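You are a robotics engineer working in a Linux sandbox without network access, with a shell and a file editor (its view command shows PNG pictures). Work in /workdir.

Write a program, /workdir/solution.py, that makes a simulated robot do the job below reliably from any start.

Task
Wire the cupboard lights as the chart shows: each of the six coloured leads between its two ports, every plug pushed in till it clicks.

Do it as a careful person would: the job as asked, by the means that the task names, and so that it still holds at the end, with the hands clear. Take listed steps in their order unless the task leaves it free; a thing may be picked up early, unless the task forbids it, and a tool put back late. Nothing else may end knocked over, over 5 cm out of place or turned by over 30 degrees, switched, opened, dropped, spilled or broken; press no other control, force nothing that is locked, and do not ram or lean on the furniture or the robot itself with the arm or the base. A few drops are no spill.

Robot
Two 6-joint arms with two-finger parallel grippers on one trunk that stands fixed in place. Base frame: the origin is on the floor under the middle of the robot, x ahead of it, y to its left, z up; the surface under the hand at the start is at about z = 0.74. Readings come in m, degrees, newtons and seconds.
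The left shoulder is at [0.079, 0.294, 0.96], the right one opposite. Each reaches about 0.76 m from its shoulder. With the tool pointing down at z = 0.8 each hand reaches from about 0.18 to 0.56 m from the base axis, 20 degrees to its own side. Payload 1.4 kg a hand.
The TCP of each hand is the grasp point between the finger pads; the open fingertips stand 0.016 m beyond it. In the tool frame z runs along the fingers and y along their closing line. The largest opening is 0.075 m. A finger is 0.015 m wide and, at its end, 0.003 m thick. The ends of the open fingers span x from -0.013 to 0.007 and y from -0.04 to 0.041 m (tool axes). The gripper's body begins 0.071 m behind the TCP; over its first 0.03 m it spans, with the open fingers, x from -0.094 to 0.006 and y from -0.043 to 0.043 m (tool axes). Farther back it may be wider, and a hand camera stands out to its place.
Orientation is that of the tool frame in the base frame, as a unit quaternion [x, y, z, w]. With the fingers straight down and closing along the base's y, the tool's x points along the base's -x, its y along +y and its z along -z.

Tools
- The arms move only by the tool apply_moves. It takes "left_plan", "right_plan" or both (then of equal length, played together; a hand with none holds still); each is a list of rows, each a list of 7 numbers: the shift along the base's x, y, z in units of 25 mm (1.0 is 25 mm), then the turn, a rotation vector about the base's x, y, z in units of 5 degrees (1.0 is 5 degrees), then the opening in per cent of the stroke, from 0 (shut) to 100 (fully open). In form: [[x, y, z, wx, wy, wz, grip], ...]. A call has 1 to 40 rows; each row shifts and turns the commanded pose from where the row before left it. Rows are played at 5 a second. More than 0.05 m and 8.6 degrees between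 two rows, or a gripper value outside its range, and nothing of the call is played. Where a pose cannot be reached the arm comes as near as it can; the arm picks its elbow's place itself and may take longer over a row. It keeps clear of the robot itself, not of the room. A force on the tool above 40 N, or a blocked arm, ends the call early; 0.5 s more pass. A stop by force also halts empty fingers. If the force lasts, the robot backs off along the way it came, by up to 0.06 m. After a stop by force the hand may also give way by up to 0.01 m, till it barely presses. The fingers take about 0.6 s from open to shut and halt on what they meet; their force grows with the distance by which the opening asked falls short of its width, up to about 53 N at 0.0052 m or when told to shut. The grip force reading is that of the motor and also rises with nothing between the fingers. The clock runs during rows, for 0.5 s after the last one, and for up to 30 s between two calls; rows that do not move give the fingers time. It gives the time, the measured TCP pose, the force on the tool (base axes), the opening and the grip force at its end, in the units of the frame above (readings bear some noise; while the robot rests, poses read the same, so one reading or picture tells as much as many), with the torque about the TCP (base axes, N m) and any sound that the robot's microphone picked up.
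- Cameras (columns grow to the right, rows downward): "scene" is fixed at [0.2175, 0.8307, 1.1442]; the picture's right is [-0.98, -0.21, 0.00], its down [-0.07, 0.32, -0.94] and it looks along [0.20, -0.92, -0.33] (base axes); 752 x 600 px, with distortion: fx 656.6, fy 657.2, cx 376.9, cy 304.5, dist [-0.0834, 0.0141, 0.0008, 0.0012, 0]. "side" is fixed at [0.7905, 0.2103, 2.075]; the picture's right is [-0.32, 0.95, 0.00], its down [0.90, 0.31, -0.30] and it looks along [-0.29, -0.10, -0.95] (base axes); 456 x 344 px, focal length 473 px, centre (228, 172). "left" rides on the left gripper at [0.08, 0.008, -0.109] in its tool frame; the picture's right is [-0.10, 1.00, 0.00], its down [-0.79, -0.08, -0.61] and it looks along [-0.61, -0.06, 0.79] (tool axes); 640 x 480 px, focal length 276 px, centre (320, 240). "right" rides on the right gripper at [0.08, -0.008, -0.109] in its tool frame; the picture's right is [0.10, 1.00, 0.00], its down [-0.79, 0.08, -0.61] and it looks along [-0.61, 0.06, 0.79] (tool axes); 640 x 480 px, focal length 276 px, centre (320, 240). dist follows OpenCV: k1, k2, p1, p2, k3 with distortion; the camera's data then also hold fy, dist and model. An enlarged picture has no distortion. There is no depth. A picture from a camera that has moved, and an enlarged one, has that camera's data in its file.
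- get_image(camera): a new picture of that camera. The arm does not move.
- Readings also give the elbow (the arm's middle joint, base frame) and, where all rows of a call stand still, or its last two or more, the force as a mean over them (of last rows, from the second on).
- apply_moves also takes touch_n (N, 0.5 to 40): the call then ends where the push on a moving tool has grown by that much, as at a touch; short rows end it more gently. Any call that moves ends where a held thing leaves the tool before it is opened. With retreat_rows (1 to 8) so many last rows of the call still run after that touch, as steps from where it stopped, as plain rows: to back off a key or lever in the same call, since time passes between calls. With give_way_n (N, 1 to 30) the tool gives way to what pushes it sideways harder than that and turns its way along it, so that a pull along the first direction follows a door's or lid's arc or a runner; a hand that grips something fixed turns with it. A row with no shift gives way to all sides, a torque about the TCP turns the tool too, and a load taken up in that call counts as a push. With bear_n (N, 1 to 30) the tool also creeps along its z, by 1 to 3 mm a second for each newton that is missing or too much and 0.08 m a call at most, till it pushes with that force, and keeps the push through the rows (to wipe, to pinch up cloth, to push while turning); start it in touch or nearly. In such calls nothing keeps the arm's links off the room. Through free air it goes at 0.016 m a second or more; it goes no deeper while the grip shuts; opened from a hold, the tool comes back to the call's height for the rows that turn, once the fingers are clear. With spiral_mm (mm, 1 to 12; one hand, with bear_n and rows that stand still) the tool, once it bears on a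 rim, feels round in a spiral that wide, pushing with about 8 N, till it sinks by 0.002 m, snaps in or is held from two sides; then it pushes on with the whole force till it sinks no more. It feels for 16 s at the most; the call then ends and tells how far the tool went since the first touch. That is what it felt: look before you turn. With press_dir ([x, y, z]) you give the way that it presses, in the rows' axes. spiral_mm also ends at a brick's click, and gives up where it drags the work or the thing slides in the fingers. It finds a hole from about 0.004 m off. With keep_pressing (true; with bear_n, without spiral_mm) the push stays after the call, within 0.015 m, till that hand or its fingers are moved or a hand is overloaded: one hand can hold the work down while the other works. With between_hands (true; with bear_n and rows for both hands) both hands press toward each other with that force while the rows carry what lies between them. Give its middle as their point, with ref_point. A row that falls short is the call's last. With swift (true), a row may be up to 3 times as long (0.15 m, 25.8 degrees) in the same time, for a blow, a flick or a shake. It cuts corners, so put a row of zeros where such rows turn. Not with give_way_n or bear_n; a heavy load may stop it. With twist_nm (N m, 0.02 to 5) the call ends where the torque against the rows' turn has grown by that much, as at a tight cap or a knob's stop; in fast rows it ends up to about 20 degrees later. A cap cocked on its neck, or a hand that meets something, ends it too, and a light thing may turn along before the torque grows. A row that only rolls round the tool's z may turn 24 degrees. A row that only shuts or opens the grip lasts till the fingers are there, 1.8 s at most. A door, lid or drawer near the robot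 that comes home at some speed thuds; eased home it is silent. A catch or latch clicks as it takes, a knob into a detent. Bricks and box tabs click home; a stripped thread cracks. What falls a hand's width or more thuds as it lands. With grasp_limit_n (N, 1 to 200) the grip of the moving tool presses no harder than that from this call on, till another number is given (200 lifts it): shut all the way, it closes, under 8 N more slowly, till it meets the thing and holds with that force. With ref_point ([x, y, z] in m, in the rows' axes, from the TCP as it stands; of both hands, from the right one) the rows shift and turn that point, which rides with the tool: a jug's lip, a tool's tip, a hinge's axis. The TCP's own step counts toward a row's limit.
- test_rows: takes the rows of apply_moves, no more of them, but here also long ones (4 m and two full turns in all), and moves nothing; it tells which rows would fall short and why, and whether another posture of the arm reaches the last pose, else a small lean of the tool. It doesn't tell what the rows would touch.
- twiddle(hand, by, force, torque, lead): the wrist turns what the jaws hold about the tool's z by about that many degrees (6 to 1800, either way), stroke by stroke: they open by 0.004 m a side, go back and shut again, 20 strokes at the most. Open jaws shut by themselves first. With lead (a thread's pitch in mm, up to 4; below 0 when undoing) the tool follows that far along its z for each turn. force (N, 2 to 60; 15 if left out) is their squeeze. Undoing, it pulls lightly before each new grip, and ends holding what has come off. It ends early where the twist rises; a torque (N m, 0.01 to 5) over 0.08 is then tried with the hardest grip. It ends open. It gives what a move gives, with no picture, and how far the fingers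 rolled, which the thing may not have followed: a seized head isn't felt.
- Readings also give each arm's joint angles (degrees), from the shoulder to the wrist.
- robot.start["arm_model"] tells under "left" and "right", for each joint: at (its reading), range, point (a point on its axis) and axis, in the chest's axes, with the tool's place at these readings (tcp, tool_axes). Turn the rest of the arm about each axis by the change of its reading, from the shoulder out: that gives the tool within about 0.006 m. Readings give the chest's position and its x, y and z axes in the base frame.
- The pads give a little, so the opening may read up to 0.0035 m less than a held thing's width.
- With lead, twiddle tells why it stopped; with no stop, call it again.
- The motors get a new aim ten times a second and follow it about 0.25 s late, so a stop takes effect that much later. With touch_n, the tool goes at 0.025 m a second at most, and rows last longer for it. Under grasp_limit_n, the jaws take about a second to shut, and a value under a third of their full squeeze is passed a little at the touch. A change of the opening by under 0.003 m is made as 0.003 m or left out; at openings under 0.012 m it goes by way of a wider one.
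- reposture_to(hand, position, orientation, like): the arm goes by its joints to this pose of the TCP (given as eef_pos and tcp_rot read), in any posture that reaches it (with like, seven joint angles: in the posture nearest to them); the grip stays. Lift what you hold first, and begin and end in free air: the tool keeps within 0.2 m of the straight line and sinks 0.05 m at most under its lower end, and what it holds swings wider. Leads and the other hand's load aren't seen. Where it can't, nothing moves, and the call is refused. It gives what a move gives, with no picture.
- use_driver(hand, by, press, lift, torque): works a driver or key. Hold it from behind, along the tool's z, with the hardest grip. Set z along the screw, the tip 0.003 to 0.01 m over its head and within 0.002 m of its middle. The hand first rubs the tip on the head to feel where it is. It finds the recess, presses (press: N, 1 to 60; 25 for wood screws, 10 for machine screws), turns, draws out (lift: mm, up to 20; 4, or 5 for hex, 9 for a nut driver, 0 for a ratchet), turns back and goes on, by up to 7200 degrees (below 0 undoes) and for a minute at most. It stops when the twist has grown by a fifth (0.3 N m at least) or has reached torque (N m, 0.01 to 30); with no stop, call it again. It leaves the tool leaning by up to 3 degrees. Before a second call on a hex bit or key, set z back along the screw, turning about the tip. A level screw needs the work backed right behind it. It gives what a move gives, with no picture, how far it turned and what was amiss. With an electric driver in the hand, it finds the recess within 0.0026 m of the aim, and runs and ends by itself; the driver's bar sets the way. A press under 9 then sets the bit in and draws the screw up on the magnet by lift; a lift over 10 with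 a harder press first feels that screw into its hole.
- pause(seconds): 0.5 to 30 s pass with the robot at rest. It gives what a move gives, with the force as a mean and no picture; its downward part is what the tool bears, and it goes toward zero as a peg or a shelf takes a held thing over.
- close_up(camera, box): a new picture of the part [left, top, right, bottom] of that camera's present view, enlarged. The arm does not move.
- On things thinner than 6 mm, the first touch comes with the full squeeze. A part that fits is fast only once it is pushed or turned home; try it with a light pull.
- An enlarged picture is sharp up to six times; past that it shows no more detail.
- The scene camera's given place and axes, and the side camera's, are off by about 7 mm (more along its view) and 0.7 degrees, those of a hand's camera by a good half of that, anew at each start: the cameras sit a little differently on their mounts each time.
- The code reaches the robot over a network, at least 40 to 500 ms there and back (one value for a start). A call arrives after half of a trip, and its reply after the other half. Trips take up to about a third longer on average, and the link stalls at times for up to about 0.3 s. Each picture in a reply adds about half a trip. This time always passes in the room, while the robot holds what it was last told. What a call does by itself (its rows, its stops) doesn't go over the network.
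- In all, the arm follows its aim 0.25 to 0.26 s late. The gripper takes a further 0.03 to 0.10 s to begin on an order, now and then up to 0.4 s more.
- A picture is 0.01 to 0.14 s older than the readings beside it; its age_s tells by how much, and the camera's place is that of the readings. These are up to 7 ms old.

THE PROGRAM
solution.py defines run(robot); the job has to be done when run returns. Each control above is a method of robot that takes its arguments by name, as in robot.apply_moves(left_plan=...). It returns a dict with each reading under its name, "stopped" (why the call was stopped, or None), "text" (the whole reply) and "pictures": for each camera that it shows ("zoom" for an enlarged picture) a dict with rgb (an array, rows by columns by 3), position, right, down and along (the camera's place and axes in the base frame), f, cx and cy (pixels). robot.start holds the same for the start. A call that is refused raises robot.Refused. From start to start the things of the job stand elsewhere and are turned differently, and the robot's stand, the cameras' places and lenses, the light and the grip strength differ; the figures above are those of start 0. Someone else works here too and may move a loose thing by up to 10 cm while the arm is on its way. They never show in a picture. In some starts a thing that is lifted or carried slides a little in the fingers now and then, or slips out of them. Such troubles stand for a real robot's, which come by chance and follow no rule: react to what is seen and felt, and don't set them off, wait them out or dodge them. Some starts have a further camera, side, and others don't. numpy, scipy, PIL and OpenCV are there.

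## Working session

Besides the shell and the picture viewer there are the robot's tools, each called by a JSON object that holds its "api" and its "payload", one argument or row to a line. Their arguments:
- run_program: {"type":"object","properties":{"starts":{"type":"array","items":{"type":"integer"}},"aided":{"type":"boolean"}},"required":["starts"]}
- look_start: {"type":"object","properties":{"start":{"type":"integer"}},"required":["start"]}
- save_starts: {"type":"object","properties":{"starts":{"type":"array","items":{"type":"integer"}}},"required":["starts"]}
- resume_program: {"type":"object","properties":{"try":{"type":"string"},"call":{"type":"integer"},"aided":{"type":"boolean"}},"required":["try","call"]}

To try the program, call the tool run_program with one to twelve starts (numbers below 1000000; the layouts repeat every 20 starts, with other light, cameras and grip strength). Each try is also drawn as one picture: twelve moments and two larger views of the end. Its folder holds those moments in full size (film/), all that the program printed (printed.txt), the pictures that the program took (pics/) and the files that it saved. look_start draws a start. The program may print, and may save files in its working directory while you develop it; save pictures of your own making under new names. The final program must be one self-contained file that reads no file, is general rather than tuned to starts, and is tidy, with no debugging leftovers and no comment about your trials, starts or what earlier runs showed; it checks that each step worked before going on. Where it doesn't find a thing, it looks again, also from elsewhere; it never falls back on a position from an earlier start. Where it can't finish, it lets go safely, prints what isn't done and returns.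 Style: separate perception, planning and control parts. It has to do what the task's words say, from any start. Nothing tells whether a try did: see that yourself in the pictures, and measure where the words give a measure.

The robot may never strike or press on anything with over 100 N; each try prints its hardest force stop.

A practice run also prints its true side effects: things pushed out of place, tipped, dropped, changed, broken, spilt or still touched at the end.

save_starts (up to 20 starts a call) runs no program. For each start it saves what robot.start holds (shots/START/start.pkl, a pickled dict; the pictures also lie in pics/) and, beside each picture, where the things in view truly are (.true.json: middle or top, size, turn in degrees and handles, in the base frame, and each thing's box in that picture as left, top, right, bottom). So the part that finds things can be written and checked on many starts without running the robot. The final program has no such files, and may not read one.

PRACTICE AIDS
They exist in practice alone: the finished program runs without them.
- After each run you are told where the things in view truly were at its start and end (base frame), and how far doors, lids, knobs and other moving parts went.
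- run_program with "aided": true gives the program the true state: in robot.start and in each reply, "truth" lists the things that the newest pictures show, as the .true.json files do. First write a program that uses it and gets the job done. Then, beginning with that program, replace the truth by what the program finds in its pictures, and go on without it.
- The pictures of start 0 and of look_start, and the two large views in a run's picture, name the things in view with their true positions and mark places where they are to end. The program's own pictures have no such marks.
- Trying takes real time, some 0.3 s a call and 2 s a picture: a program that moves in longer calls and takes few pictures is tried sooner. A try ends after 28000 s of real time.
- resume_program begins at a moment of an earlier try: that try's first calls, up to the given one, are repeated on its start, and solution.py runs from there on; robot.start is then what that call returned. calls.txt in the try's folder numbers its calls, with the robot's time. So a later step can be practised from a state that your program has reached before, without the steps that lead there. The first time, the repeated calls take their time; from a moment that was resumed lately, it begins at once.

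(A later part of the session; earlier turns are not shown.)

{"api": "run_program", "payload": {
  "starts": [16,17,18,19,1012,2024,3333,4449,55555,70011,123446,999985]
}}

```text
start 16: the program ran to its end; ended at 1644 s after 842 calls; force stops 0; side effects: none; picture: runs/018_start16/film.png
truly, at the start (base frame, m): red lead middle [0.35, 0.264, 0.743]; red plug middle [0.462, 0.241, 0.746], turned -117.0 degrees; red plug middle [0.434, 0.188, 0.746], turned -117.0 degrees; black lead middle [0.343, 0.06, 0.744]; black plug middle [0.439, 0.125, 0.746], turned -66.0 degrees; black plug middle [0.453, 0.082, 0.746], turned -64.0 degrees; blue lead middle [0.348, -0.009, 0.744]; blue plug middle [0.456, -0.016, 0.746], turned -110.0 degrees; blue plug middle [0.455, -0.048, 0.746], turned -98.0 degrees; yellow lead middle [0.322, -0.197, 0.743]; yellow plug middle [0.408, -0.123, 0.746], turned -65.0 degrees; yellow plug middle [0.434, -0.177, 0.746], turned -65.0 degrees; green lead middle [0.358, -0.314, 0.743]; green plug middle [0.456, -0.255, 0.746], turned -74.0 degrees; green plug middle [0.472, -0.313, 0.746], turned -74.0 degrees; purple lead middle [0.243, -0.383, 0.741]
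truly, at the end (base frame, m): red lead middle [0.423, 0.108, 0.76]; red plug middle [0.526, 0.155, 0.776], turned -90.0 degrees; red plug middle [0.524, 0.034, 0.776], turned -87.0 degrees; black lead middle [0.427, 0.138, 0.754]; black plug middle [0.528, 0.235, 0.776], turned -90.0 degrees; black plug middle [0.528, 0.075, 0.776], turned -90.0 degrees; blue lead middle [0.424, 0.011, 0.756]; blue plug middle [0.499, 0.006, 0.751], turned -111.0 degrees; blue plug middle [0.526, -0.07, 0.776], turned -91.0 degrees; yellow lead middle [0.474, -0.205, 0.786]; yellow plug middle [0.526, -0.15, 0.775], turned -90.0 degrees; yellow plug middle [0.525, -0.325, 0.776], turned -93.0 degrees; green lead middle [0.422, -0.196, 0.758]; green plug middle [0.526, -0.114, 0.776], turned -89.0 degrees; green plug middle [0.526, -0.258, 0.776], turned -90.0 degrees; purple lead middle [0.429, -0.29, 0.761]
Not done: the blue lead is not plugged into DIMMER OUT.

start 17: the program ran to its end; ended at 948 s after 461 calls; force stops 0; side effects: none; picture: runs/018_start17/film.png
truly, at the start (base frame, m): red lead middle [0.31, 0.187, 0.743]; red plug middle [0.417, 0.226, 0.746], turned -86.0 degrees; red plug middle [0.422, 0.166, 0.746], turned -86.0 degrees; black lead middle [0.34, 0.059, 0.743]; black plug middle [0.438, 0.121, 0.746], turned -73.0 degrees; black plug middle [0.456, 0.064, 0.746], turned -73.0 degrees; blue lead middle [0.345, -0.042, 0.743]; blue plug middle [0.452, -0.002, 0.746], turned -85.0 degrees; blue plug middle [0.457, -0.062, 0.746], turned -85.0 degrees; yellow lead middle [0.334, -0.167, 0.743]; yellow plug middle [0.433, -0.11, 0.746], turned -76.0 degrees; yellow plug middle [0.448, -0.169, 0.746], turned -76.0 degrees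; green lead middle [0.363, -0.302, 0.743]; green plug middle [0.453, -0.247, 0.746], turned -62.0 degrees; green plug middle [0.481, -0.3, 0.746], turned -62.0 degrees; purple lead middle [0.248, -0.358, 0.742]
truly, at the end (base frame, m): red lead middle [0.419, 0.097, 0.758]; red plug middle [0.525, 0.155, 0.775], turned -90.0 degrees; red plug middle [0.526, 0.035, 0.776], turned -91.0 degrees; black lead middle [0.423, 0.147, 0.76]; black plug middle [0.528, 0.235, 0.776], turned -90.0 degrees; black plug middle [0.528, 0.075, 0.776], turned -90.0 degrees; blue lead middle [0.418, -0.039, 0.759]; blue plug middle [0.526, -0.005, 0.776], turned -90.0 degrees; blue plug middle [0.526, -0.07, 0.776], turned -90.0 degrees; yellow lead middle [0.428, -0.221, 0.761]; yellow plug middle [0.526, -0.15, 0.776], turned -90.0 degrees; yellow plug middle [0.526, -0.326, 0.776], turned -91.0 degrees; green lead middle [0.423, -0.189, 0.758]; green plug middle [0.526, -0.114, 0.776], turned -89.0 degrees; green plug middle [0.526, -0.258, 0.776], turned -90.0 degrees; purple lead middle [0.428, -0.29, 0.762]
All twelve plugs have clicked into their ports.

start 18: the program ran to its end; ended at 975 s after 429 calls; force stops 0; side effects: none; picture: runs/018_start18/film.png
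truly, at the start (base frame, m): red lead middle [0.27, 0.103, 0.743]; red plug middle [0.365, 0.166, 0.747], turned -72.0 degrees; red plug middle [0.384, 0.108, 0.746], turned -73.0 degrees; black lead middle [0.375, 0.158, 0.743]; black plug middle [0.491, 0.159, 0.746], turned -104.0 degrees; black plug middle [0.477, 0.101, 0.746], turned -107.0 degrees; blue lead middle [0.364, -0.03, 0.743]; blue plug middle [0.449, 0.045, 0.746], turned -64.0 degrees; blue plug middle [0.475, -0.009, 0.746], turned -64.0 degrees; yellow lead middle [0.374, -0.199, 0.743]; yellow plug middle [0.467, -0.132, 0.746], turned -70.0 degrees; yellow plug middle [0.488, -0.189, 0.746], turned -70.0 degrees; green lead middle [0.367, -0.298, 0.743]; green plug middle [0.469, -0.247, 0.746], turned -79.0 degrees; green plug middle [0.481, -0.306, 0.746], turned -79.0 degrees; purple lead middle [0.338, -0.455, 0.743]
truly, at the end (base frame, m): red lead middle [0.419, 0.096, 0.758]; red plug middle [0.525, 0.155, 0.776], turned -89.0 degrees; red plug middle [0.525, 0.035, 0.776], turned -90.0 degrees; black lead middle [0.423, 0.153, 0.759]; black plug middle [0.528, 0.235, 0.776], turned -90.0 degrees; black plug middle [0.528, 0.075, 0.776], turned -90.0 degrees; blue lead middle [0.418, -0.039, 0.759]; blue plug middle [0.526, -0.005, 0.776], turned -90.0 degrees; blue plug middle [0.526, -0.07, 0.776], turned -90.0 degrees; yellow lead middle [0.425, -0.237, 0.759]; yellow plug middle [0.526, -0.15, 0.776], turned -89.0 degrees; yellow plug middle [0.526, -0.326, 0.776], turned -90.0 degrees; green lead middle [0.421, -0.187, 0.758]; green plug middle [0.526, -0.114, 0.776], turned -90.0 degrees; green plug middle [0.526, -0.258, 0.776], turned -90.0 degrees; purple lead middle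 [0.429, -0.29, 0.76]
All twelve plugs have clicked into their ports.

start 19: the program ran to its end; ended at 2404 s after 953 calls; force stops 0; side effects: none; picture: runs/018_start19/film.png
truly, at the start (base frame, m): red lead middle [0.328, 0.277, 0.743]; red plug middle [0.43, 0.327, 0.746], turned -79.0 degrees; red plug middle [0.441, 0.268, 0.746], turned -79.0 degrees; black lead middle [0.382, 0.147, 0.743]; black plug middle [0.496, 0.169, 0.746], turned -94.0 degrees; black plug middle [0.492, 0.109, 0.746], turned -94.0 degrees; blue lead middle [0.369, 0.004, 0.744]; blue plug middle [0.486, 0.034, 0.746], turned -87.0 degrees; blue plug middle [0.471, -0.024, 0.746], turned -86.0 degrees; yellow lead middle [0.36, -0.064, 0.744]; yellow plug middle [0.476, -0.072, 0.747], turned -109.0 degrees; yellow plug middle [0.454, -0.121, 0.746], turned -100.0 degrees; green lead middle [0.26, -0.233, 0.742]; green plug middle [0.353, -0.167, 0.746], turned -70.0 degrees; green plug middle [0.373, -0.224, 0.746], turned -70.0 degrees; purple lead middle [0.35, -0.335, 0.743]
truly, at the end (base frame, m): red lead middle [0.45, 0.112, 0.767]; red plug middle [0.526, 0.205, 0.776], turned -89.0 degrees; red plug middle [0.526, 0.085, 0.776], turned -90.0 degrees; black lead middle [0.429, 0.183, 0.758]; black plug middle [0.528, 0.285, 0.776], turned -90.0 degrees; black plug middle [0.528, 0.125, 0.776], turned -90.0 degrees; blue lead middle [0.44, -0.037, 0.762]; blue plug middle [0.525, 0.044, 0.776], turned -88.0 degrees; blue plug middle [0.525, -0.02, 0.776], turned -90.0 degrees; yellow lead middle [0.434, -0.168, 0.762]; yellow plug middle [0.525, -0.1, 0.777], turned -20.0 degrees; yellow plug middle [0.525, -0.276, 0.776], turned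 -91.0 degrees; green lead middle [0.422, -0.146, 0.757]; green plug middle [0.524, -0.064, 0.776], turned -89.0 degrees; green plug middle [0.524, -0.208, 0.775], turned -90.0 degrees; purple lead middle [0.428, -0.24, 0.761]
All twelve plugs have clicked into their ports.

start 1012: the program ran to its end; ended at 867 s after 435 calls; force stops 0; side effects: none; picture: runs/018_start1012/film.png
truly, at the start (base frame, m): red lead middle [0.364, 0.238, 0.743]; red plug middle [0.461, 0.299, 0.746], turned -73.0 degrees; red plug middle [0.478, 0.241, 0.746], turned -73.0 degrees; black lead middle [0.34, 0.127, 0.744]; black plug middle [0.448, 0.181, 0.746], turned -77.0 degrees; black plug middle [0.45, 0.125, 0.747], turned -74.0 degrees; blue lead middle [0.373, 0.061, 0.744]; blue plug middle [0.477, 0.079, 0.746], turned -101.0 degrees; blue plug middle [0.488, 0.018, 0.746], turned -98.0 degrees; yellow lead middle [0.337, -0.121, 0.743]; yellow plug middle [0.44, -0.074, 0.746], turned -80.0 degrees; yellow plug middle [0.45, -0.133, 0.746], turned -80.0 degrees; green lead middle [0.263, -0.139, 0.744]; green plug middle [0.375, -0.163, 0.746], turned -117.0 degrees; green plug middle [0.345, -0.216, 0.747], turned -118.0 degrees; purple lead middle [0.329, -0.262, 0.743]
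truly, at the end (base frame, m): red lead middle [0.42, 0.154, 0.76]; red plug middle [0.526, 0.205, 0.776], turned -90.0 degrees; red plug middle [0.526, 0.085, 0.776], turned -91.0 degrees; black lead middle [0.426, 0.186, 0.759]; black plug middle [0.528, 0.285, 0.776], turned -89.0 degrees; black plug middle [0.528, 0.125, 0.776], turned -90.0 degrees; blue lead middle [0.418, 0.012, 0.76]; blue plug middle [0.525, 0.045, 0.777], turned -91.0 degrees; blue plug middle [0.526, -0.02, 0.776], turned -90.0 degrees; yellow lead middle [0.425, -0.181, 0.76]; yellow plug middle [0.525, -0.1, 0.776], turned -90.0 degrees; yellow plug middle [0.526, -0.276, 0.776], turned -90.0 degrees; green lead middle [0.425, -0.149, 0.76]; green plug middle [0.526, -0.064, 0.776], turned -90.0 degrees; green plug middle [0.525, -0.208, 0.776], turned -90.0 degrees; purple lead middle [0.431, -0.249, 0.758]
All twelve plugs have clicked into their ports.

start 2024: the program ran to its end; ended at 793 s after 417 calls; force stops 0; side effects: none; picture: runs/018_start2024/film.png
truly, at the start (base frame, m): red lead middle [0.322, 0.227, 0.744]; red plug middle [0.423, 0.28, 0.746], turned -77.0 degrees; red plug middle [0.436, 0.222, 0.747], turned -79.0 degrees; black lead middle [0.328, 0.176, 0.744]; black plug middle [0.443, 0.149, 0.746], turned -117.0 degrees; black plug middle [0.412, 0.097, 0.746], turned -118.0 degrees; blue lead middle [0.325, -0.046, 0.743]; blue plug middle [0.41, 0.031, 0.746], turned -63.0 degrees; blue plug middle [0.436, -0.023, 0.746], turned -65.0 degrees; yellow lead middle [0.257, -0.154, 0.743]; yellow plug middle [0.369, -0.136, 0.746], turned -94.0 degrees; yellow plug middle [0.365, -0.183, 0.746], turned -93.0 degrees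; green lead middle [0.297, -0.232, 0.743]; green plug middle [0.41, -0.243, 0.746], turned -111.0 degrees; green plug middle [0.389, -0.299, 0.746], turned -111.0 degrees; purple lead middle [0.256, -0.373, 0.743]
truly, at the end (base frame, m): red lead middle [0.372, 0.114, 0.761]; red plug middle [0.475, 0.155, 0.776], turned -91.0 degrees; red plug middle [0.475, 0.035, 0.776], turned -91.0 degrees; black lead middle [0.374, 0.143, 0.759]; black plug middle [0.478, 0.235, 0.776], turned -89.0 degrees; black plug middle [0.478, 0.075, 0.776], turned -90.0 degrees; blue lead middle [0.368, -0.039, 0.759]; blue plug middle [0.476, -0.005, 0.776], turned -90.0 degrees; blue plug middle [0.476, -0.07, 0.776], turned -90.0 degrees; yellow lead middle [0.379, -0.222, 0.757]; yellow plug middle [0.475, -0.15, 0.775], turned -91.0 degrees; yellow plug middle [0.476, -0.326, 0.776], turned -91.0 degrees; green lead middle [0.371, -0.188, 0.758]; green plug middle [0.476, -0.114, 0.776], turned -91.0 degrees; green plug middle [0.476, -0.258, 0.776], turned -90.0 degrees; purple lead middle [0.378, -0.29, 0.762]
All twelve plugs have clicked into their ports.

start 3333: the program ran to its end; ended at 1089 s after 471 calls; force stops 0; side effects: none; picture: runs/018_start3333/film.png
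truly, at the start (base frame, m): red lead middle [0.294, 0.243, 0.743]; red plug middle [0.395, 0.296, 0.746], turned -78.0 degrees; red plug middle [0.408, 0.237, 0.746], turned -78.0 degrees; black lead middle [0.327, 0.112, 0.744]; black plug middle [0.423, 0.172, 0.746], turned -70.0 degrees; black plug middle [0.44, 0.134, 0.746], turned -67.0 degrees; blue lead middle [0.338, 0.053, 0.744]; blue plug middle [0.456, 0.052, 0.746], turned -100.0 degrees; blue plug middle [0.433, -0.002, 0.746], turned -104.0 degrees; yellow lead middle [0.324, -0.029, 0.743]; yellow plug middle [0.436, -0.051, 0.746], turned -116.0 degrees; yellow plug middle [0.409, -0.105, 0.746], turned -116.0 degrees; green lead middle [0.339, -0.251, 0.745]; green plug middle [0.422, -0.159, 0.746], turned -52.0 degrees; green plug middle [0.439, -0.222, 0.746], turned -52.0 degrees; purple lead middle [0.286, -0.259, 0.744]
truly, at the end (base frame, m): red lead middle [0.419, 0.147, 0.759]; red plug middle [0.526, 0.205, 0.776], turned -90.0 degrees; red plug middle [0.525, 0.085, 0.776], turned -91.0 degrees; black lead middle [0.426, 0.194, 0.76]; black plug middle [0.528, 0.285, 0.776], turned -90.0 degrees; black plug middle [0.528, 0.125, 0.776], turned -90.0 degrees; blue lead middle [0.438, 0.06, 0.762]; blue plug middle [0.526, 0.045, 0.776], turned -90.0 degrees; blue plug middle [0.526, -0.02, 0.776], turned -91.0 degrees; yellow lead middle [0.424, -0.18, 0.76]; yellow plug middle [0.524, -0.1, 0.775], turned -90.0 degrees; yellow plug middle [0.526, -0.276, 0.776], turned -91.0 degrees; green lead middle [0.423, -0.153, 0.76]; green plug middle [0.525, -0.065, 0.776], turned -88.0 degrees; green plug middle [0.526, -0.208, 0.776], turned -90.0 degrees; purple lead middle [0.446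, -0.237, 0.77]
All twelve plugs have clicked into their ports.

start 4449: the program ran to its end; ended at 802 s after 425 calls; force stops 0; side effects: none; picture: runs/018_start4449/film.png
truly, at the start (base frame, m): red lead middle [0.283, 0.174, 0.743]; red plug middle [0.387, 0.22, 0.746], turned -82.0 degrees; red plug middle [0.396, 0.161, 0.746], turned -82.0 degrees; black lead middle [0.362, 0.083, 0.743]; black plug middle [0.474, 0.115, 0.746], turned -89.0 degrees; black plug middle [0.474, 0.055, 0.746], turned -89.0 degrees; blue lead middle [0.356, -0.018, 0.743]; blue plug middle [0.47, -0.01, 0.746], turned -101.0 degrees; blue plug middle [0.458, -0.069, 0.746], turned -101.0 degrees; yellow lead middle [0.326, -0.121, 0.743]; yellow plug middle [0.439, -0.137, 0.746], turned -113.0 degrees; yellow plug middle [0.415, -0.192, 0.746], turned -113.0 degrees; green lead middle [0.292, -0.299, 0.744]; green plug middle [0.395, -0.249, 0.746], turned -80.0 degrees; green plug middle [0.405, -0.31, 0.747], turned -79.0 degrees; purple lead middle [0.382, -0.34, 0.743]
truly, at the end (base frame, m): red lead middle [0.419, 0.097, 0.758]; red plug middle [0.525, 0.155, 0.775], turned -90.0 degrees; red plug middle [0.526, 0.035, 0.776], turned -90.0 degrees; black lead middle [0.423, 0.148, 0.76]; black plug middle [0.528, 0.235, 0.776], turned -90.0 degrees; black plug middle [0.528, 0.075, 0.776], turned -90.0 degrees; blue lead middle [0.418, -0.038, 0.759]; blue plug middle [0.526, -0.005, 0.776], turned -91.0 degrees; blue plug middle [0.526, -0.07, 0.776], turned -90.0 degrees; yellow lead middle [0.425, -0.236, 0.76]; yellow plug middle [0.526, -0.15, 0.776], turned -91.0 degrees; yellow plug middle [0.526, -0.326, 0.776],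 turned -91.0 degrees; green lead middle [0.422, -0.186, 0.755]; green plug middle [0.525, -0.114, 0.776], turned -89.0 degrees; green plug middle [0.526, -0.258, 0.776], turned -90.0 degrees; purple lead middle [0.429, -0.29, 0.759]
All twelve plugs have clicked into their ports.

start 55555: the program ran to its end; ended at 814 s after 405 calls; force stops 0; side effects: none; picture: runs/018_start55555/film.png
truly, at the start (base frame, m): red lead middle [0.321, 0.253, 0.743]; red plug middle [0.408, 0.327, 0.746], turned -65.0 degrees; red plug middle [0.433, 0.272, 0.746], turned -65.0 degrees; black lead middle [0.271, 0.113, 0.743]; black plug middle [0.363, 0.183, 0.746], turned -68.0 degrees; black plug middle [0.386, 0.128, 0.746], turned -68.0 degrees; blue lead middle [0.323, 0.035, 0.743]; blue plug middle [0.435, 0.054, 0.746], turned -96.0 degrees; blue plug middle [0.429, -0.005, 0.746], turned -96.0 degrees; yellow lead middle [0.248, -0.067, 0.743]; yellow plug middle [0.358, -0.038, 0.746], turned -90.0 degrees; yellow plug middle [0.357, -0.098, 0.746], turned -90.0 degrees; green lead middle [0.287, -0.263, 0.743]; green plug middle [0.371, -0.186, 0.746], turned -63.0 degrees; green plug middle [0.399, -0.24, 0.746], turned -63.0 degrees; purple lead middle [0.285, -0.348, 0.743]
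truly, at the end (base frame, m): red lead middle [0.402, 0.111, 0.766]; red plug middle [0.475, 0.204, 0.776], turned -88.0 degrees; red plug middle [0.476, 0.085, 0.776], turned -90.0 degrees; black lead middle [0.378, 0.185, 0.758]; black plug middle [0.478, 0.285, 0.776], turned -89.0 degrees; black plug middle [0.478, 0.125, 0.776], turned -90.0 degrees; blue lead middle [0.368, 0.01, 0.759]; blue plug middle [0.476, 0.045, 0.776], turned -90.0 degrees; blue plug middle [0.476, -0.02, 0.776], turned -90.0 degrees; yellow lead middle [0.375, -0.176, 0.761]; yellow plug middle [0.476, -0.1, 0.776], turned -90.0 degrees; yellow plug middle [0.476, -0.276, 0.776], turned -91.0 degrees; green lead middle [0.373, -0.149, 0.76]; green plug middle [0.475, -0.064, 0.776], turned -89.0 degrees; green plug middle [0.476, -0.208, 0.776], turned -90.0 degrees; purple lead middle [0.378, -0.24, 0.764]
All twelve plugs have clicked into their ports.

start 70011: the program ran to its end; ended at 960 s after 444 calls; force stops 0; side effects: none; picture: runs/018_start70011/film.png
truly, at the start (base frame, m): red lead middle [0.329, 0.395, 0.743]; red plug middle [0.44, 0.37, 0.746], turned -118.0 degrees; red plug middle [0.412, 0.317, 0.746], turned -118.0 degrees; black lead middle [0.299, 0.154, 0.743]; black plug middle [0.388, 0.229, 0.746], turned -64.0 degrees; black plug middle [0.413, 0.175, 0.746], turned -67.0 degrees; blue lead middle [0.297, 0.097, 0.745]; blue plug middle [0.416, 0.102, 0.746], turned -98.0 degrees; blue plug middle [0.395, 0.053, 0.746], turned -97.0 degrees; yellow lead middle [0.333, -0.095, 0.743]; yellow plug middle [0.42, -0.022, 0.746], turned -65.0 degrees; yellow plug middle [0.445, -0.076, 0.746], turned -65.0 degrees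; green lead middle [0.295, -0.234, 0.743]; green plug middle [0.38, -0.158, 0.746], turned -67.0 degrees; green plug middle [0.406, -0.212, 0.746], turned -63.0 degrees; purple lead middle [0.264, -0.279, 0.745]
truly, at the end (base frame, m): red lead middle [0.402, 0.16, 0.767]; red plug middle [0.476, 0.255, 0.776], turned -89.0 degrees; red plug middle [0.476, 0.135, 0.776], turned -90.0 degrees; black lead middle [0.379, 0.233, 0.758]; black plug middle [0.477, 0.335, 0.776], turned -89.0 degrees; black plug middle [0.478, 0.175, 0.776], turned -90.0 degrees; blue lead middle [0.368, 0.06, 0.759]; blue plug middle [0.476, 0.095, 0.776], turned -90.0 degrees; blue plug middle [0.476, 0.03, 0.776], turned -90.0 degrees; yellow lead middle [0.378, -0.125, 0.757]; yellow plug middle [0.476, -0.05, 0.776], turned -90.0 degrees; yellow plug middle [0.475, -0.226, 0.776], turned -91.0 degrees; green lead middle [0.373, -0.098, 0.759]; green plug middle [0.476, -0.015, 0.776], turned -88.0 degrees; green plug middle [0.476, -0.158, 0.776], turned -90.0 degrees; purple lead middle [0.378, -0.19, 0.761]
All twelve plugs have clicked into their ports.

start 123446: the program ran to its end; ended at 907 s after 441 calls; force stops 0; side effects: none; picture: runs/018_start123446/film.png
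truly, at the start (base frame, m): red lead middle [0.275, 0.192, 0.743]; red plug middle [0.366, 0.258, 0.746], turned -66.0 degrees; red plug middle [0.386, 0.211, 0.746], turned -68.0 degrees; black lead middle [0.295, 0.15, 0.746]; black plug middle [0.417, 0.123, 0.746], turned -113.0 degrees; black plug middle [0.366, 0.065, 0.746], turned -119.0 degrees; blue lead middle [0.279, 0.016, 0.743]; blue plug middle [0.392, -0.002, 0.746], turned -115.0 degrees; blue plug middle [0.366, -0.057, 0.746], turned -115.0 degrees; yellow lead middle [0.322, -0.137, 0.743]; yellow plug middle [0.432, -0.108, 0.746], turned -91.0 degrees; yellow plug middle [0.431, -0.168, 0.746], turned -90.0 degrees; green lead middle [0.301, -0.273, 0.744]; green plug middle [0.408, -0.215, 0.746], turned -73.0 degrees; green plug middle [0.401, -0.26, 0.747], turned -63.0 degrees; purple lead middle [0.326, -0.354, 0.744]
truly, at the end (base frame, m): red lead middle [0.402, 0.06, 0.768]; red plug middle [0.476, 0.155, 0.776], turned -89.0 degrees; red plug middle [0.476, 0.035, 0.776], turned -90.0 degrees; black lead middle [0.425, 0.107, 0.763]; black plug middle [0.477, 0.235, 0.776], turned -89.0 degrees; black plug middle [0.478, 0.075, 0.776], turned -90.0 degrees; blue lead middle [0.367, -0.038, 0.759]; blue plug middle [0.476, -0.005, 0.776], turned -91.0 degrees; blue plug middle [0.474, -0.07, 0.776], turned -90.0 degrees; yellow lead middle [0.387, -0.213, 0.759]; yellow plug middle [0.476, -0.15, 0.776], turned -90.0 degrees; yellow plug middle [0.476, -0.325, 0.776], turned -92.0 degrees; green lead middle [0.379, -0.194, 0.756]; green plug middle [0.476, -0.114, 0.776], turned -89.0 degrees; green plug middle [0.476, -0.258, 0.776], turned -89.0 degrees; purple lead middle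 [0.381, -0.281, 0.763]
All twelve plugs have clicked into their ports.

start 999985: the program ran to its end; ended at 871 s after 446 calls; force stops 0; side effects: none; picture: runs/018_start999985/film.png
truly, at the start (base frame, m): red lead middle [0.332, 0.122, 0.743]; red plug middle [0.429, 0.182, 0.746], turned -74.0 degrees; red plug middle [0.446, 0.124, 0.746], turned -74.0 degrees; black lead middle [0.292, 0.007, 0.745]; black plug middle [0.37, 0.086, 0.746], turned -57.0 degrees; black plug middle [0.403, 0.049, 0.747], turned -63.0 degrees; blue lead middle [0.288, -0.015, 0.744]; blue plug middle [0.401, -0.036, 0.746], turned -115.0 degrees; blue plug middle [0.372, -0.089, 0.746], turned -114.0 degrees; yellow lead middle [0.325, -0.227, 0.743]; yellow plug middle [0.401, -0.142, 0.746], turned -57.0 degrees; yellow plug middle [0.433, -0.192, 0.746], turned -57.0 degrees; green lead middle [0.256, -0.33, 0.743]; green plug middle [0.365, -0.296, 0.746], turned -88.0 degrees; green plug middle [0.367, -0.356, 0.746], turned -88.0 degrees; purple lead middle [0.306, -0.503, 0.743]
truly, at the end (base frame, m): red lead middle [0.371, 0.058, 0.76]; red plug middle [0.476, 0.105, 0.776], turned -90.0 degrees; red plug middle [0.475, -0.014, 0.776], turned -92.0 degrees; black lead middle [0.375, 0.087, 0.761]; black plug middle [0.478, 0.185, 0.776], turned -89.0 degrees; black plug middle [0.477, 0.025, 0.776], turned -90.0 degrees; blue lead middle [0.368, -0.089, 0.76]; blue plug middle [0.475, -0.055, 0.777], turned -90.0 degrees; blue plug middle [0.476, -0.12, 0.776], turned -90.0 degrees; yellow lead middle [0.375, -0.277, 0.759]; yellow plug middle [0.476, -0.2, 0.776], turned -90.0 degrees; yellow plug middle [0.475, -0.376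, 0.776], turned -91.0 degrees; green lead middle [0.374, -0.253, 0.758]; green plug middle [0.476, -0.164, 0.776], turned -89.0 degrees; green plug middle [0.476, -0.308, 0.776], turned -90.0 degrees; purple lead middle [0.378, -0.339, 0.761]
All twelve plugs have clicked into their ports.
```

```bash
cd /workdir; python summ.py 018_start16 | grep -v '^ *$' | cut -c1-200 | sed 's/ yaw / y/g; s/ open / o/g' | awk 'NR>3' | head -70
```

```text
[50] left black -101,-110,24 cost 0.39 z0.5 ->0 |f-0.7,0.4 p-0.5 s1.0 m[4.9 0.2 1.2] 8.7 10.2 14.2 OK20
[75] left black -36,-168,-11 cost 0.32 z0.4 ->2 |f0.8,0.2 p0.2 s1.0 m[5.2 0.9 0.2] 7.9 8.8 9.6 12.1 13.8 OK28
[105] right yellow -104,-411,25 cost 0.14 z1. ->10 |f1.1,0.7 p-0.6 s1.0 m[3.4 0.2 0.8] 4.8 5.5 6.5 10.2 OK24
[133] right yellow -126,-359,64 along -11 o26 cost 0.22 z0.7 ->7 |f1.6,0.3 p-0.5 s1.0 m[5.6 -1.8 1.1] 6.4 7.1 10.6 OK20
[159] right blue -112,-252,-46 cost 0.20 z2.9 ->5 |f0.6,1.4 p-1.2 s1.0 m[5.9 -0.4 0.8] 8.4 12.2 OK16
[185] left blue -39,-225,-63 cost 0.78 z0.8 ->4 |f0.9,0.9 p12. s0.9 
   !! [201] SETBACK blue the blue plug has turned in the fingers
[201] ANEW blue 4
[204] CHECK [4] ({4}, set())
[210] DRAG left blue -23,-216,-37 cost 1.73 at [-33.2 -211.8 7.9] y-29 o23.7 to [-98. -231.2 7.9] y-0 z0.3 <gap 0.0122>
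[224] left blue -49,-216,-34 cost 0.40 z0.9 ->4 |f-0.3,-0.7 p4. s1.0 m[4.7 2.1 1.8] 3. 2.9 3.2 3.3 3.5 3.5 pull3 |f-0.3,0.2 p-1.4 s0.3 m[6.2 1.3 4.3] 4. 3.8 3.9 4.3 4.4 4.2 pull3 pull6 |f1.,0.8 p3.2 s
   !! [292] SETBACK blue the blue plug does not go into DIMMER OUT
[292] ANEW blue 4
[295] CHECK [4] ({4}, set())
[299] left blue -41,-213,-33 cost 0.47 z0. ->4 |f1.,0.5 p-3.6 s0.0 m[3.3 4.5 -3.1] 1.1 0.9 |f0.7,1.1 p-0.4 s1.0 m[6.8 2.6 5.7] 4.8 4.3 4.7 4.5 5.1 4.6 pull3 pull6 |f0.7,0.1 p-0.8 s0.0 m[5.8 1.1 4.6] 4
   !! [362] SETBACK blue the blue plug does not go into DIMMER OUT
[362] ANEW blue 4
[365] CHECK [4] ({4}, set())
[371] DRAG left blue -28,-200,-31 cost 1.93 at [-37.8 -201.7 6.5] y-15 o23.7 to [-113. -230.2 6.5] y-0 z0.4 <gap 0.0122>
[385] left blue -49,-199,-13 cost 0.41 z0.2 ->4 |f1.,1.3 p5.2 s1.0 m[4.4 1.5 4.5] 2.3 2.1 2.5 2.1 2.7 2.3 pull3 pull6 |f0.6,0.2 p-1.5 s0.0 m[4.5 2.6 5.3] 2.6 2.6 2.8 2.6 2.9 2.8 pull3 pull6 |f0.7,-0.7
   !! [455] SETBACK blue the blue plug does not go into DIMMER OUT
[460] right green -83,-489,15 cost 0.24 z0.4 ->6 |f1.5,0.1 p0.6 s1.0 m[4.3 -0.6 1.2] 5.8 6.6 7.2 9.3 11.2 OK28
[489] DRAG right green -59,-565,-14 cost 1.56 at [-78. -559.9 2.9] y-13 o19.0 to [-124. -564.9 2.9] y-0 z3.4 <gap 0.0134>
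[504] right green -66,-582,-30 along -11 o21 cost 0.27 z0.4 ->9 |f1.4,0.1 p-0.2 s1.0 m[4.5 0.3 0.8] 6.5 7.1 7.7 9.5 12. OK28
[533] right purple -181,-631,-8 cost 0.18 z0.8 ->11 |f0.5,0.5 p-0.1 s1.0 m[5.4 1.4 0.9] 7.6 10.8 OK16
[558] right purple -164,-459,50 along -6 o21 cost 0.94 z1. ->8 |f-0.,0.9 p2.6 s1.0 m[4.3 -0.8 1.1] 5.9 5.9 7.2 9.1 10.7 OK28
[589] left red -103,-49,-27 along -6 o26 cost 0.16 z2.6 ->3 |f1.3,1.9 p0.3 s1.0 m[3.7 2.1 0.8] 4. 4.3 5. 9. OK24
[618] DRAG left red -49,11,38 cost 2.30 at [-66.6 -3.7 2.9] y36 o19.0 to [-124. 10.6 2.9] y0 z2.3 <gap 0.0122>
[632] left red -94,32,49 cost 0.29 z0.6 ->1 |f-0.8,0.1 p-0.2 s1.0 m[4.1 1.6 0.4] 5.8 7.1 8.6 11.2 OK24
[657] ANEW blue 4
[660] CHECK [4] ({4}, set())
[671] DRAG right blue -31,-193,16 cost 2.17 at [-38.7 -195.5 7.9] y16 o23.7 to [-113. -238.3 7.9] y0 z27.8 gap0.0237 
   !! [680] SETBACK blue the fingers have met something on the way down
   !! [688] SETBACK blue the blue plug can be neither taken nor dragged
   !! [691] SETBACK blue the blue plug can be neither taken nor dragged
   !! [694] SETBACK blue the blue plug can be neither taken nor dragged
[700] DRAG right blue -30,-193,15 cost 2.19 at [-37.5 -187.8 7.9] y1 o23.7 to [-113. -237.9 7.9] y0 z25.8 gap0.024 
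   !! [709] SETBACK blue the fingers have met something on the way down
 <lost from hover>
[720] DRAG right blue -31,-193,13 cost 2.15 at [-38.7 -195.3 7.9] y13 o23.7 to [-113. -238.5 7.9] y-0 z24.5 gap0.0243 
   !! [729] SETBACK blue the fingers have met something on the way down
[740] DRAG right blue -31,-193,14 cost 2.19 at [-37.5 -187.5 7.9] y1 o23.7 to [-113. -238.3 7.9] y0 z25.3 gap0.024 
   !! [749] SETBACK blue the fingers have met something on the way down
[760] DRAG right blue -31,-193,14 cost 4.58 at [-47.9 -184. 2.9] y-6 o19.0 to [-124. -238.2 2.9] y0 z6. gap0.0189 
   !! [769] SETBACK blue the fingers have met something on the way down
[779] DRAG left blue -28,-195,179 cost 2.55 at [-36.3 -194.8 7.9] y-1 o23.7 to [-106.4 -232.1 7.9] y-80 z24.7 gap0.0234 
   !! [788] SETBACK blue the fingers have met something on the way down
 <lost from hover>
[805] DRAG left blue -28,-195,14 cost 5.38 at [-76.1 -188.9 2.4] y-52 o14.6 to [-149.9 -222.8 2.3] y-66 z1.1 gap0.0029 <gap 0.0029> *STOP 
   !! [815] SETBACK blue stopped in row 5 (left hand): the held thing left the tool; the commanded pose is now the measured one
 <regain 3.5 True>
[822] DRAG right blue -35,-227,-29 cost 2.51 at [-150. -167.1 2.4] y28 o14.6 to [-235.1 -230. 2.2] y57 z1.7 gap0.0006 
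   !! [831] SETBACK blue the fingers have missed the blue lead
[837] CHECK [3, 4, 5] ({4}, set())
[842] END cpu 54 time 1643.5
```

```bash
cd /workdir && ls && wc -l src/*.py && ls runs | tail -30
```

```text
__pycache__
an1.py
an2.py
an3.py
an8.py
an9.py
ba.py
build.sh
dev.py
dev_tail.py
exp_common.py
fits.py
geo.py
geo2.py
kin.py
lib0.py
lost.py
mont.py
overs.py
pics
pics_at.py
plot.py
runs
shots
solution.py
src
src_old_0030
src_old_0130
src_old_2243
start0
summ.py
t_back.py
t_bl.py
t_bl2.py
t_bl3.py
t_black.py
t_black2.py
t_block.py
t_cal.py
t_cal2.py
t_calls.py
t_clut.py
t_cord.py
t_depth.py
t_dims.py
t_grey.py
t_h.py
t_hand.py
t_id.py
t_id2.py
t_model.py
t_plan.py
t_plug.py
t_rate.py
t_stale.py
t_tilt.py
t_var.py
tail_exp.py
v
   55 src/00_head.py
  149 src/10_geometry.py
  112 src/20_ports.py
  304 src/30_plugs.py
   40 src/35_fingers.py
  106 src/40_calib.py
  239 src/50_plan.py
  165 src/60_control.py
  277 src/65_skills.py
  212 src/70_job.py
 1659 total
015_start0
015_start5
016_start0
016_start11
016_start3
016_start5
016_start6
016_start8
017_start1
017_start10
017_start12
017_start13
017_start14
017_start15
017_start2
017_start4
017_start7
017_start9
018_start1012
018_start123446
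018_start16
018_start17
018_start18
018_start19
018_start2024
018_start3333
018_start4449
018_start55555
018_start70011
018_start999985
```

```bash
cd /workdir && cat build.sh && cat dev_tail.py && cat pics_at.py summ.py
```

```text
#!/bin/bash
cd /workdir
if [ "$1" = final ]; then cat src/[0-9]*.py > solution.py; else cat src/[0-9]*.py dev_tail.py > solution.py; fi
python -m py_compile solution.py && wc -l solution.py


# ---- development logging ----
import pickle,sys,time,traceback
SEEN=set();LOG=[];TXT=open('log.txt','w');CTX={}
np.set_printoptions(precision=4,suppress=True,linewidth=200)
def pack(v):
    if isinstance(v,View): return dict(v.__dict__,pose=(v.pose.R,v.pose.p),rgb=cv2.imencode('.png',v.rgb)[1])
    if isinstance(v,Pose): return (v.R,v.p)
    return v
def keep(tag,**kw): LOG.append(dict(tag=tag,n=CTX.get('n',0),**{k:pack(v) for k,v in kw.items()}))
def say(*a): print('[%d]'%CTX.get('n',0),*a,file=TXT,flush=True)
def mm(v): return (np.asarray(v)*1e3).round(1)
def pl(p): return '%.0f,%.0f,%.0f'%(p.p[0]*1e3,p.p[1]*1e3,p.yaw)
def wrap(owner,name):
    def deco(f):
        old=getattr(owner,name) if owner else globals()[name]
        g=lambda *a,**k:f(old,*a,**k)
        setattr(owner,name,g) if owner else globals().__setitem__(name,g)
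    return deco
class Counted:
    def __init__(s,r): s.r=r
    def __getattr__(s,k):
        v=getattr(s.r,k)
        if k in('start','Refused'): return v
        def f(**kw):
            CTX['n']=CTX.get('n',0)+1;r=v(**kw)
            for l in r['text'].split('\n'):
                if l.startswith(('heard','stopped')): say('   *',l[:150])
                elif not l.startswith(('time','left_','right_','chest')) and (key:=k+re.sub(r'[-0-9.]+','#',l)[:60]) not in SEEN and 'joints allow' not in l and k not in('get_image','close_up'): SEEN.add(key);say('TEXT',k,l[:300])
            return r
        return f
def ctx(arm): return dict(tool=arm.tool,gap=arm.gap,side=arm.side,table=CTX['hands'][arm.side].table,colour=CTX.get('colour'),port=CTX.get('port'))
@wrap(Hand,'__init__')
def _(old,self,robot,side):
    old(self,robot,side);CTX.setdefault('hands',{})[side]=self
@wrap(Arm,'_take')
def _(old,self,reply):
    old(self,reply);self.reply=reply;CTX['arm']=self
@wrap(Arm,'play')
def _(old,self,aims):
    q0=self.q.copy()
    try: old(self,aims)
    finally: keep('call',side=self.side,aims=np.array(aims),q0=q0,q=self.q.copy(),F=self.reply[self.side+'_ft_force'],T=self.reply[self.side+'_ft_torque'],gap=self.gap,tool=self.tool,time=self.reply['time'])
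@wrap(Arm,'look')
def _(old,self,*a,**k):
    v=old(self,*a,**k);CTX['view']=v;CTX['arm']=self;return v
@wrap(Arm,'steer')
def _(old,self,goals,forces=np.zeros(3),at=np.zeros(3)):
    r=old(self,goals,forces,at);fx=np.atleast_2d(forces)[:,0];push=fx[np.abs(fx).argmax()]
    if CTX.get('port') is not None and np.any(at): say('   push %4.1f'%push,'tip',mm(self.tool(at)-PORTS[CTX['port']]),'goal',mm(goals[-1](at)-PORTS[CTX['port']]),'F',self.reply[self.side+'_ft_force'],'rows',len(goals));keep('push',push=push,tip=self.tool(at)-PORTS[CTX['port']],clicked=self.clicked,port=CTX['port'],rows=len(goals),F=self.reply[self.side+'_ft_force'],variant=CTX.get('variant'))
    else: say('   steer err',mm(self.tool.p-goals[-1].p),'z',mm(goals[-1].p[2]))
    return r
@wrap(Calibration,'add')
def _(old,self,view,px):
    t=self.tool(view.q);old(self,view,px);say('  ports',list(px),mm(self.tool(view.q).p-t.p))
@wrap(Calibration,'shift_seat')
def _(old,self,sh):
    old(self,sh);say('CAL finger seat',mm(sh),'hand',mm(self.state[6:9]),'board',self.state[12:],'offs',np.degrees(self.state[:6]).round(1))
@wrap(None,'fit_plug')
def _(old,view,share,prior,*a,**k):
    p,s=old(view,share,prior,*a,**k);t=prior.twist_to(p);say('  fit',CTX.get('stage'),mm(t[:3]),np.degrees(t[3:]).round(1),'support %.1f %.1f'%tuple(s))
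    keep('fit',v=view if view is not CTX.get('kept') else None,prior=prior,plug=p,support=min(s),stage=CTX.get('stage'),**ctx(CTX['arm']));CTX['kept']=view;return p,s
@wrap(Job,'look_over')
def _(old,self,x,y,h=None):
    m=old(self,x,y,h);h=h or self.hand_at(y)
    keep('over',v=m.view,seated=set(self.seated),lying={c:[pack(p) for p in l] for c,l in self.lying.items()},**ctx(h.arm))
    say('over',h.arm.side,'x %.0f y %.0f'%(x*1e3,y*1e3),' '.join('%s:%s'%(c,';'.join(pl(p) for p in l)) for c,l in self.lying.items() if l));return m
@wrap(Hand,'locate')
def _(old,self,colour,plug,seated,zoom):
    CTX['stage']='hover' if zoom>2.2 else 'top';r=old(self,colour,plug,seated,zoom)
    if r[0] is None: keep('lost',v=r[1].view,plug=plug,stage=CTX['stage'],**ctx(self.arm));say('NOTE lost from',CTX['stage'])
    return r
@wrap(Job,'connect')
def _(old,self,hand,plug,pinch,port):
    CTX['port']=None;say('PICK',hand.arm.side,plug.colour,pl(plug.pose),'along %.0f open %.0f cost %.2f'%(pinch.pose(PAD_TIP)[0]*1e3,pinch.opening*1e3,pinch.cost))
    old(self,hand,plug,pinch,port)
@wrap(Job,'drag')
def _(old,self,hand,plug,pinch,path):
    CTX['why']='%s cost %.2f'%(pl(plug.pose),pinch.cost)+('' if plug.in_sight else ' BYCORD');old(self,hand,plug,pinch,path)
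@wrap(Hand,'drag')
def _(old,self,colour,start,opening,path):
    say('DRAG',self.arm.side,colour,CTX['why'],'at',mm(start(PAD_TIP)),'yaw %.0f'%wrapped(start.yaw+180),'open',mm(opening),'to',mm(path[-1](PAD_TIP)),'yaw %.0f'%wrapped(path[-1].yaw+180));old(self,colour,start,opening,path);say('NOTE gap',self.arm.gap)
@wrap(Hand,'take_hold')
def _(old,self,tool,opening):
    try: old(self,tool,opening)
    finally: say('  hold err',mm(self.arm.tool.p-tool.p),'gap',self.arm.gap,'fr',np.degrees(self.arm.friction).round(1),'sag',np.degrees(self.arm.sag).round(1))
@wrap(Hand,'plug_in')
def _(old,self,colour,port,*a):
    CTX.update(port=port,stage='front',tries=0);say('PLUG',colour,port);old(self,colour,port,*a);say('  SEATED',port,'tries',CTX['tries'])
@wrap(Job,'plug_anew')
def _(old,self,colour,port):
    CTX['port']=port;say('PICK ANEW',colour,port);old(self,colour,port)
@wrap(Hand,'inspect')
def _(old,self,ports):
    r=old(self,ports);keep('check',v=CTX['view'],empty=r[0],at=ports[len(ports)//2],**ctx(self.arm));say('CHECK',ports,r);return r
@wrap(Pin,'push_home')
def _(old,self,*a):
    CTX['tries']=CTX.get('tries',0)+1
    if VARIANTS:
        CTX['k']=CTX.get('k',-1)+1;CTX['variant'],Pin.WIGGLE,Pin.TURNS=VARIANTS[CTX['k']%len(VARIANTS)];say('NOTE',CTX['variant'])
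    ok=old(self,*a)
    if HOME_PICS or not ok:
        v=self.arm.look(PORTS[self.port]-[.015,0,0],3.0);keep('home' if ok else 'miss',v=v,plug=self.arm.tool@self.held,**ctx(self.arm))
    return ok
@wrap(Arm,'regain_aim')
def _(old,self):
    n=CTX.get('n');lag=np.linalg.norm(self.chain.forward(self.q)[0].p-self.chain.forward(self.aim)[0].p);old(self)
    if CTX.get('n')!=n: say('NOTE regain',mm(lag),self.aim_known)
@wrap(Job,'work_on')
def _(old,self,colour):
    CTX['colour']=colour;CTX['port']=None
    try: old(self,colour)
    except Setback as e: say('SETBACK',colour,e);raise
HOME_PICS=False;VARIANTS=[]
_print=print
def print(*a,**k):
    if k or not str(a[0]).startswith('Setback'): _print(*a,**k)
_run=run
def run(robot):
    t=time.process_time()
    try: _run(Counted(robot))
    finally: say('END cpu %.0f'%(time.process_time()-t),'time',CTX['arm'].reply['time']);pickle.dump(LOG,open('log.pkl','wb'))
from dev import *
ims=[]
for arg in sys.argv[1:]:
  run,ns=arg.split(':');L=load(run)
  for rng in ns.split(','):
    a,b=(map(int,rng.split('-')) if '-' in rng else (int(rng),)*2);done=set()
    for r in L:
      if r.get('v') is not None and a<=r['n']<=b and r['n'] not in done:
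        done.add(r['n']);v=mkview(r['v']);im=bright(v.rgb[...,::-1]).copy()
        if 'plug' in r: draw_plug(im,v,Pose(*r['plug']),(0,255,255))
        cv2.putText(im,'%s %d %s %s'%(run[9:],r['n'],r['tag'],r.get('stage','')),(2,24),0,.9,(255,255,255),2);ims.append(im)
print(len(ims));mont(ims[:20],'v/l.png',4 if len(ims)<=16 else 5,480 if len(ims)<=16 else 400)
import sys,re,glob
for pat in sys.argv[1:]:
  for path in sorted(glob.glob(f'/workdir/runs/{pat}*/log.txt')):
    print('==',path.split('/')[-2]);cur='';last=0;ff=''
    for l in open(path):
        l=re.sub(r' +',' ',l.rstrip()).replace('[ ','[').replace(' ]',']')
        if ' CAL ' in l: print(l[:150])
        if 'PICK' in l or 'DRAG' in l or 'CHECK' in l and '{' in l or ' END' in l:
            if cur: print(cur)
            cur=l.replace('PICK ','').replace('along -9 open 26 ','')
        elif ' fit front' in l:
            m=re.findall(r'-?\d+\.\d*',l);ff=ff or ' |f%s,%s p%s s%s'%(m[0],m[2],m[4],m[6])
        elif 'hold err' in l: cur+=' z'+l.split(']')[1].split()[-1]+(' gap'+l.split('gap ')[1].split()[0] if not 0.0105<float(l.split('gap ')[1].split()[0])<0.0135 else '')
        elif 'PLUG' in l: cur+=' ->'+l.split()[-1]
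        elif ' push ' in l:
            cur+=ff;ff=''
            p=float(l.split()[2]);t=l.split('tip ')[1].split(' goal')[0]
            if p==3: cur+=' m'+t
            if p>3: last=p;cur+=' '+t.strip('[').split()[0]
            if p<0: cur+=' pull%d'%-p
        elif 'heard' in l and 'snap' not in l: cur+=' *'+l.split('heard: ')[1]
        elif 'stopped' in l and 'SETBACK' not in l: cur+=' *STOP'
        elif 'SEATED' in l: cur+=' OK%d'%last
        elif 'SETBACK' in l: print(cur+ff,'\n   !!',l[:130]);cur='';ff=''
        elif 'NOTE' in l: cur+=' <'+l.split('NOTE ')[1]+'>'
    print(cur)
```

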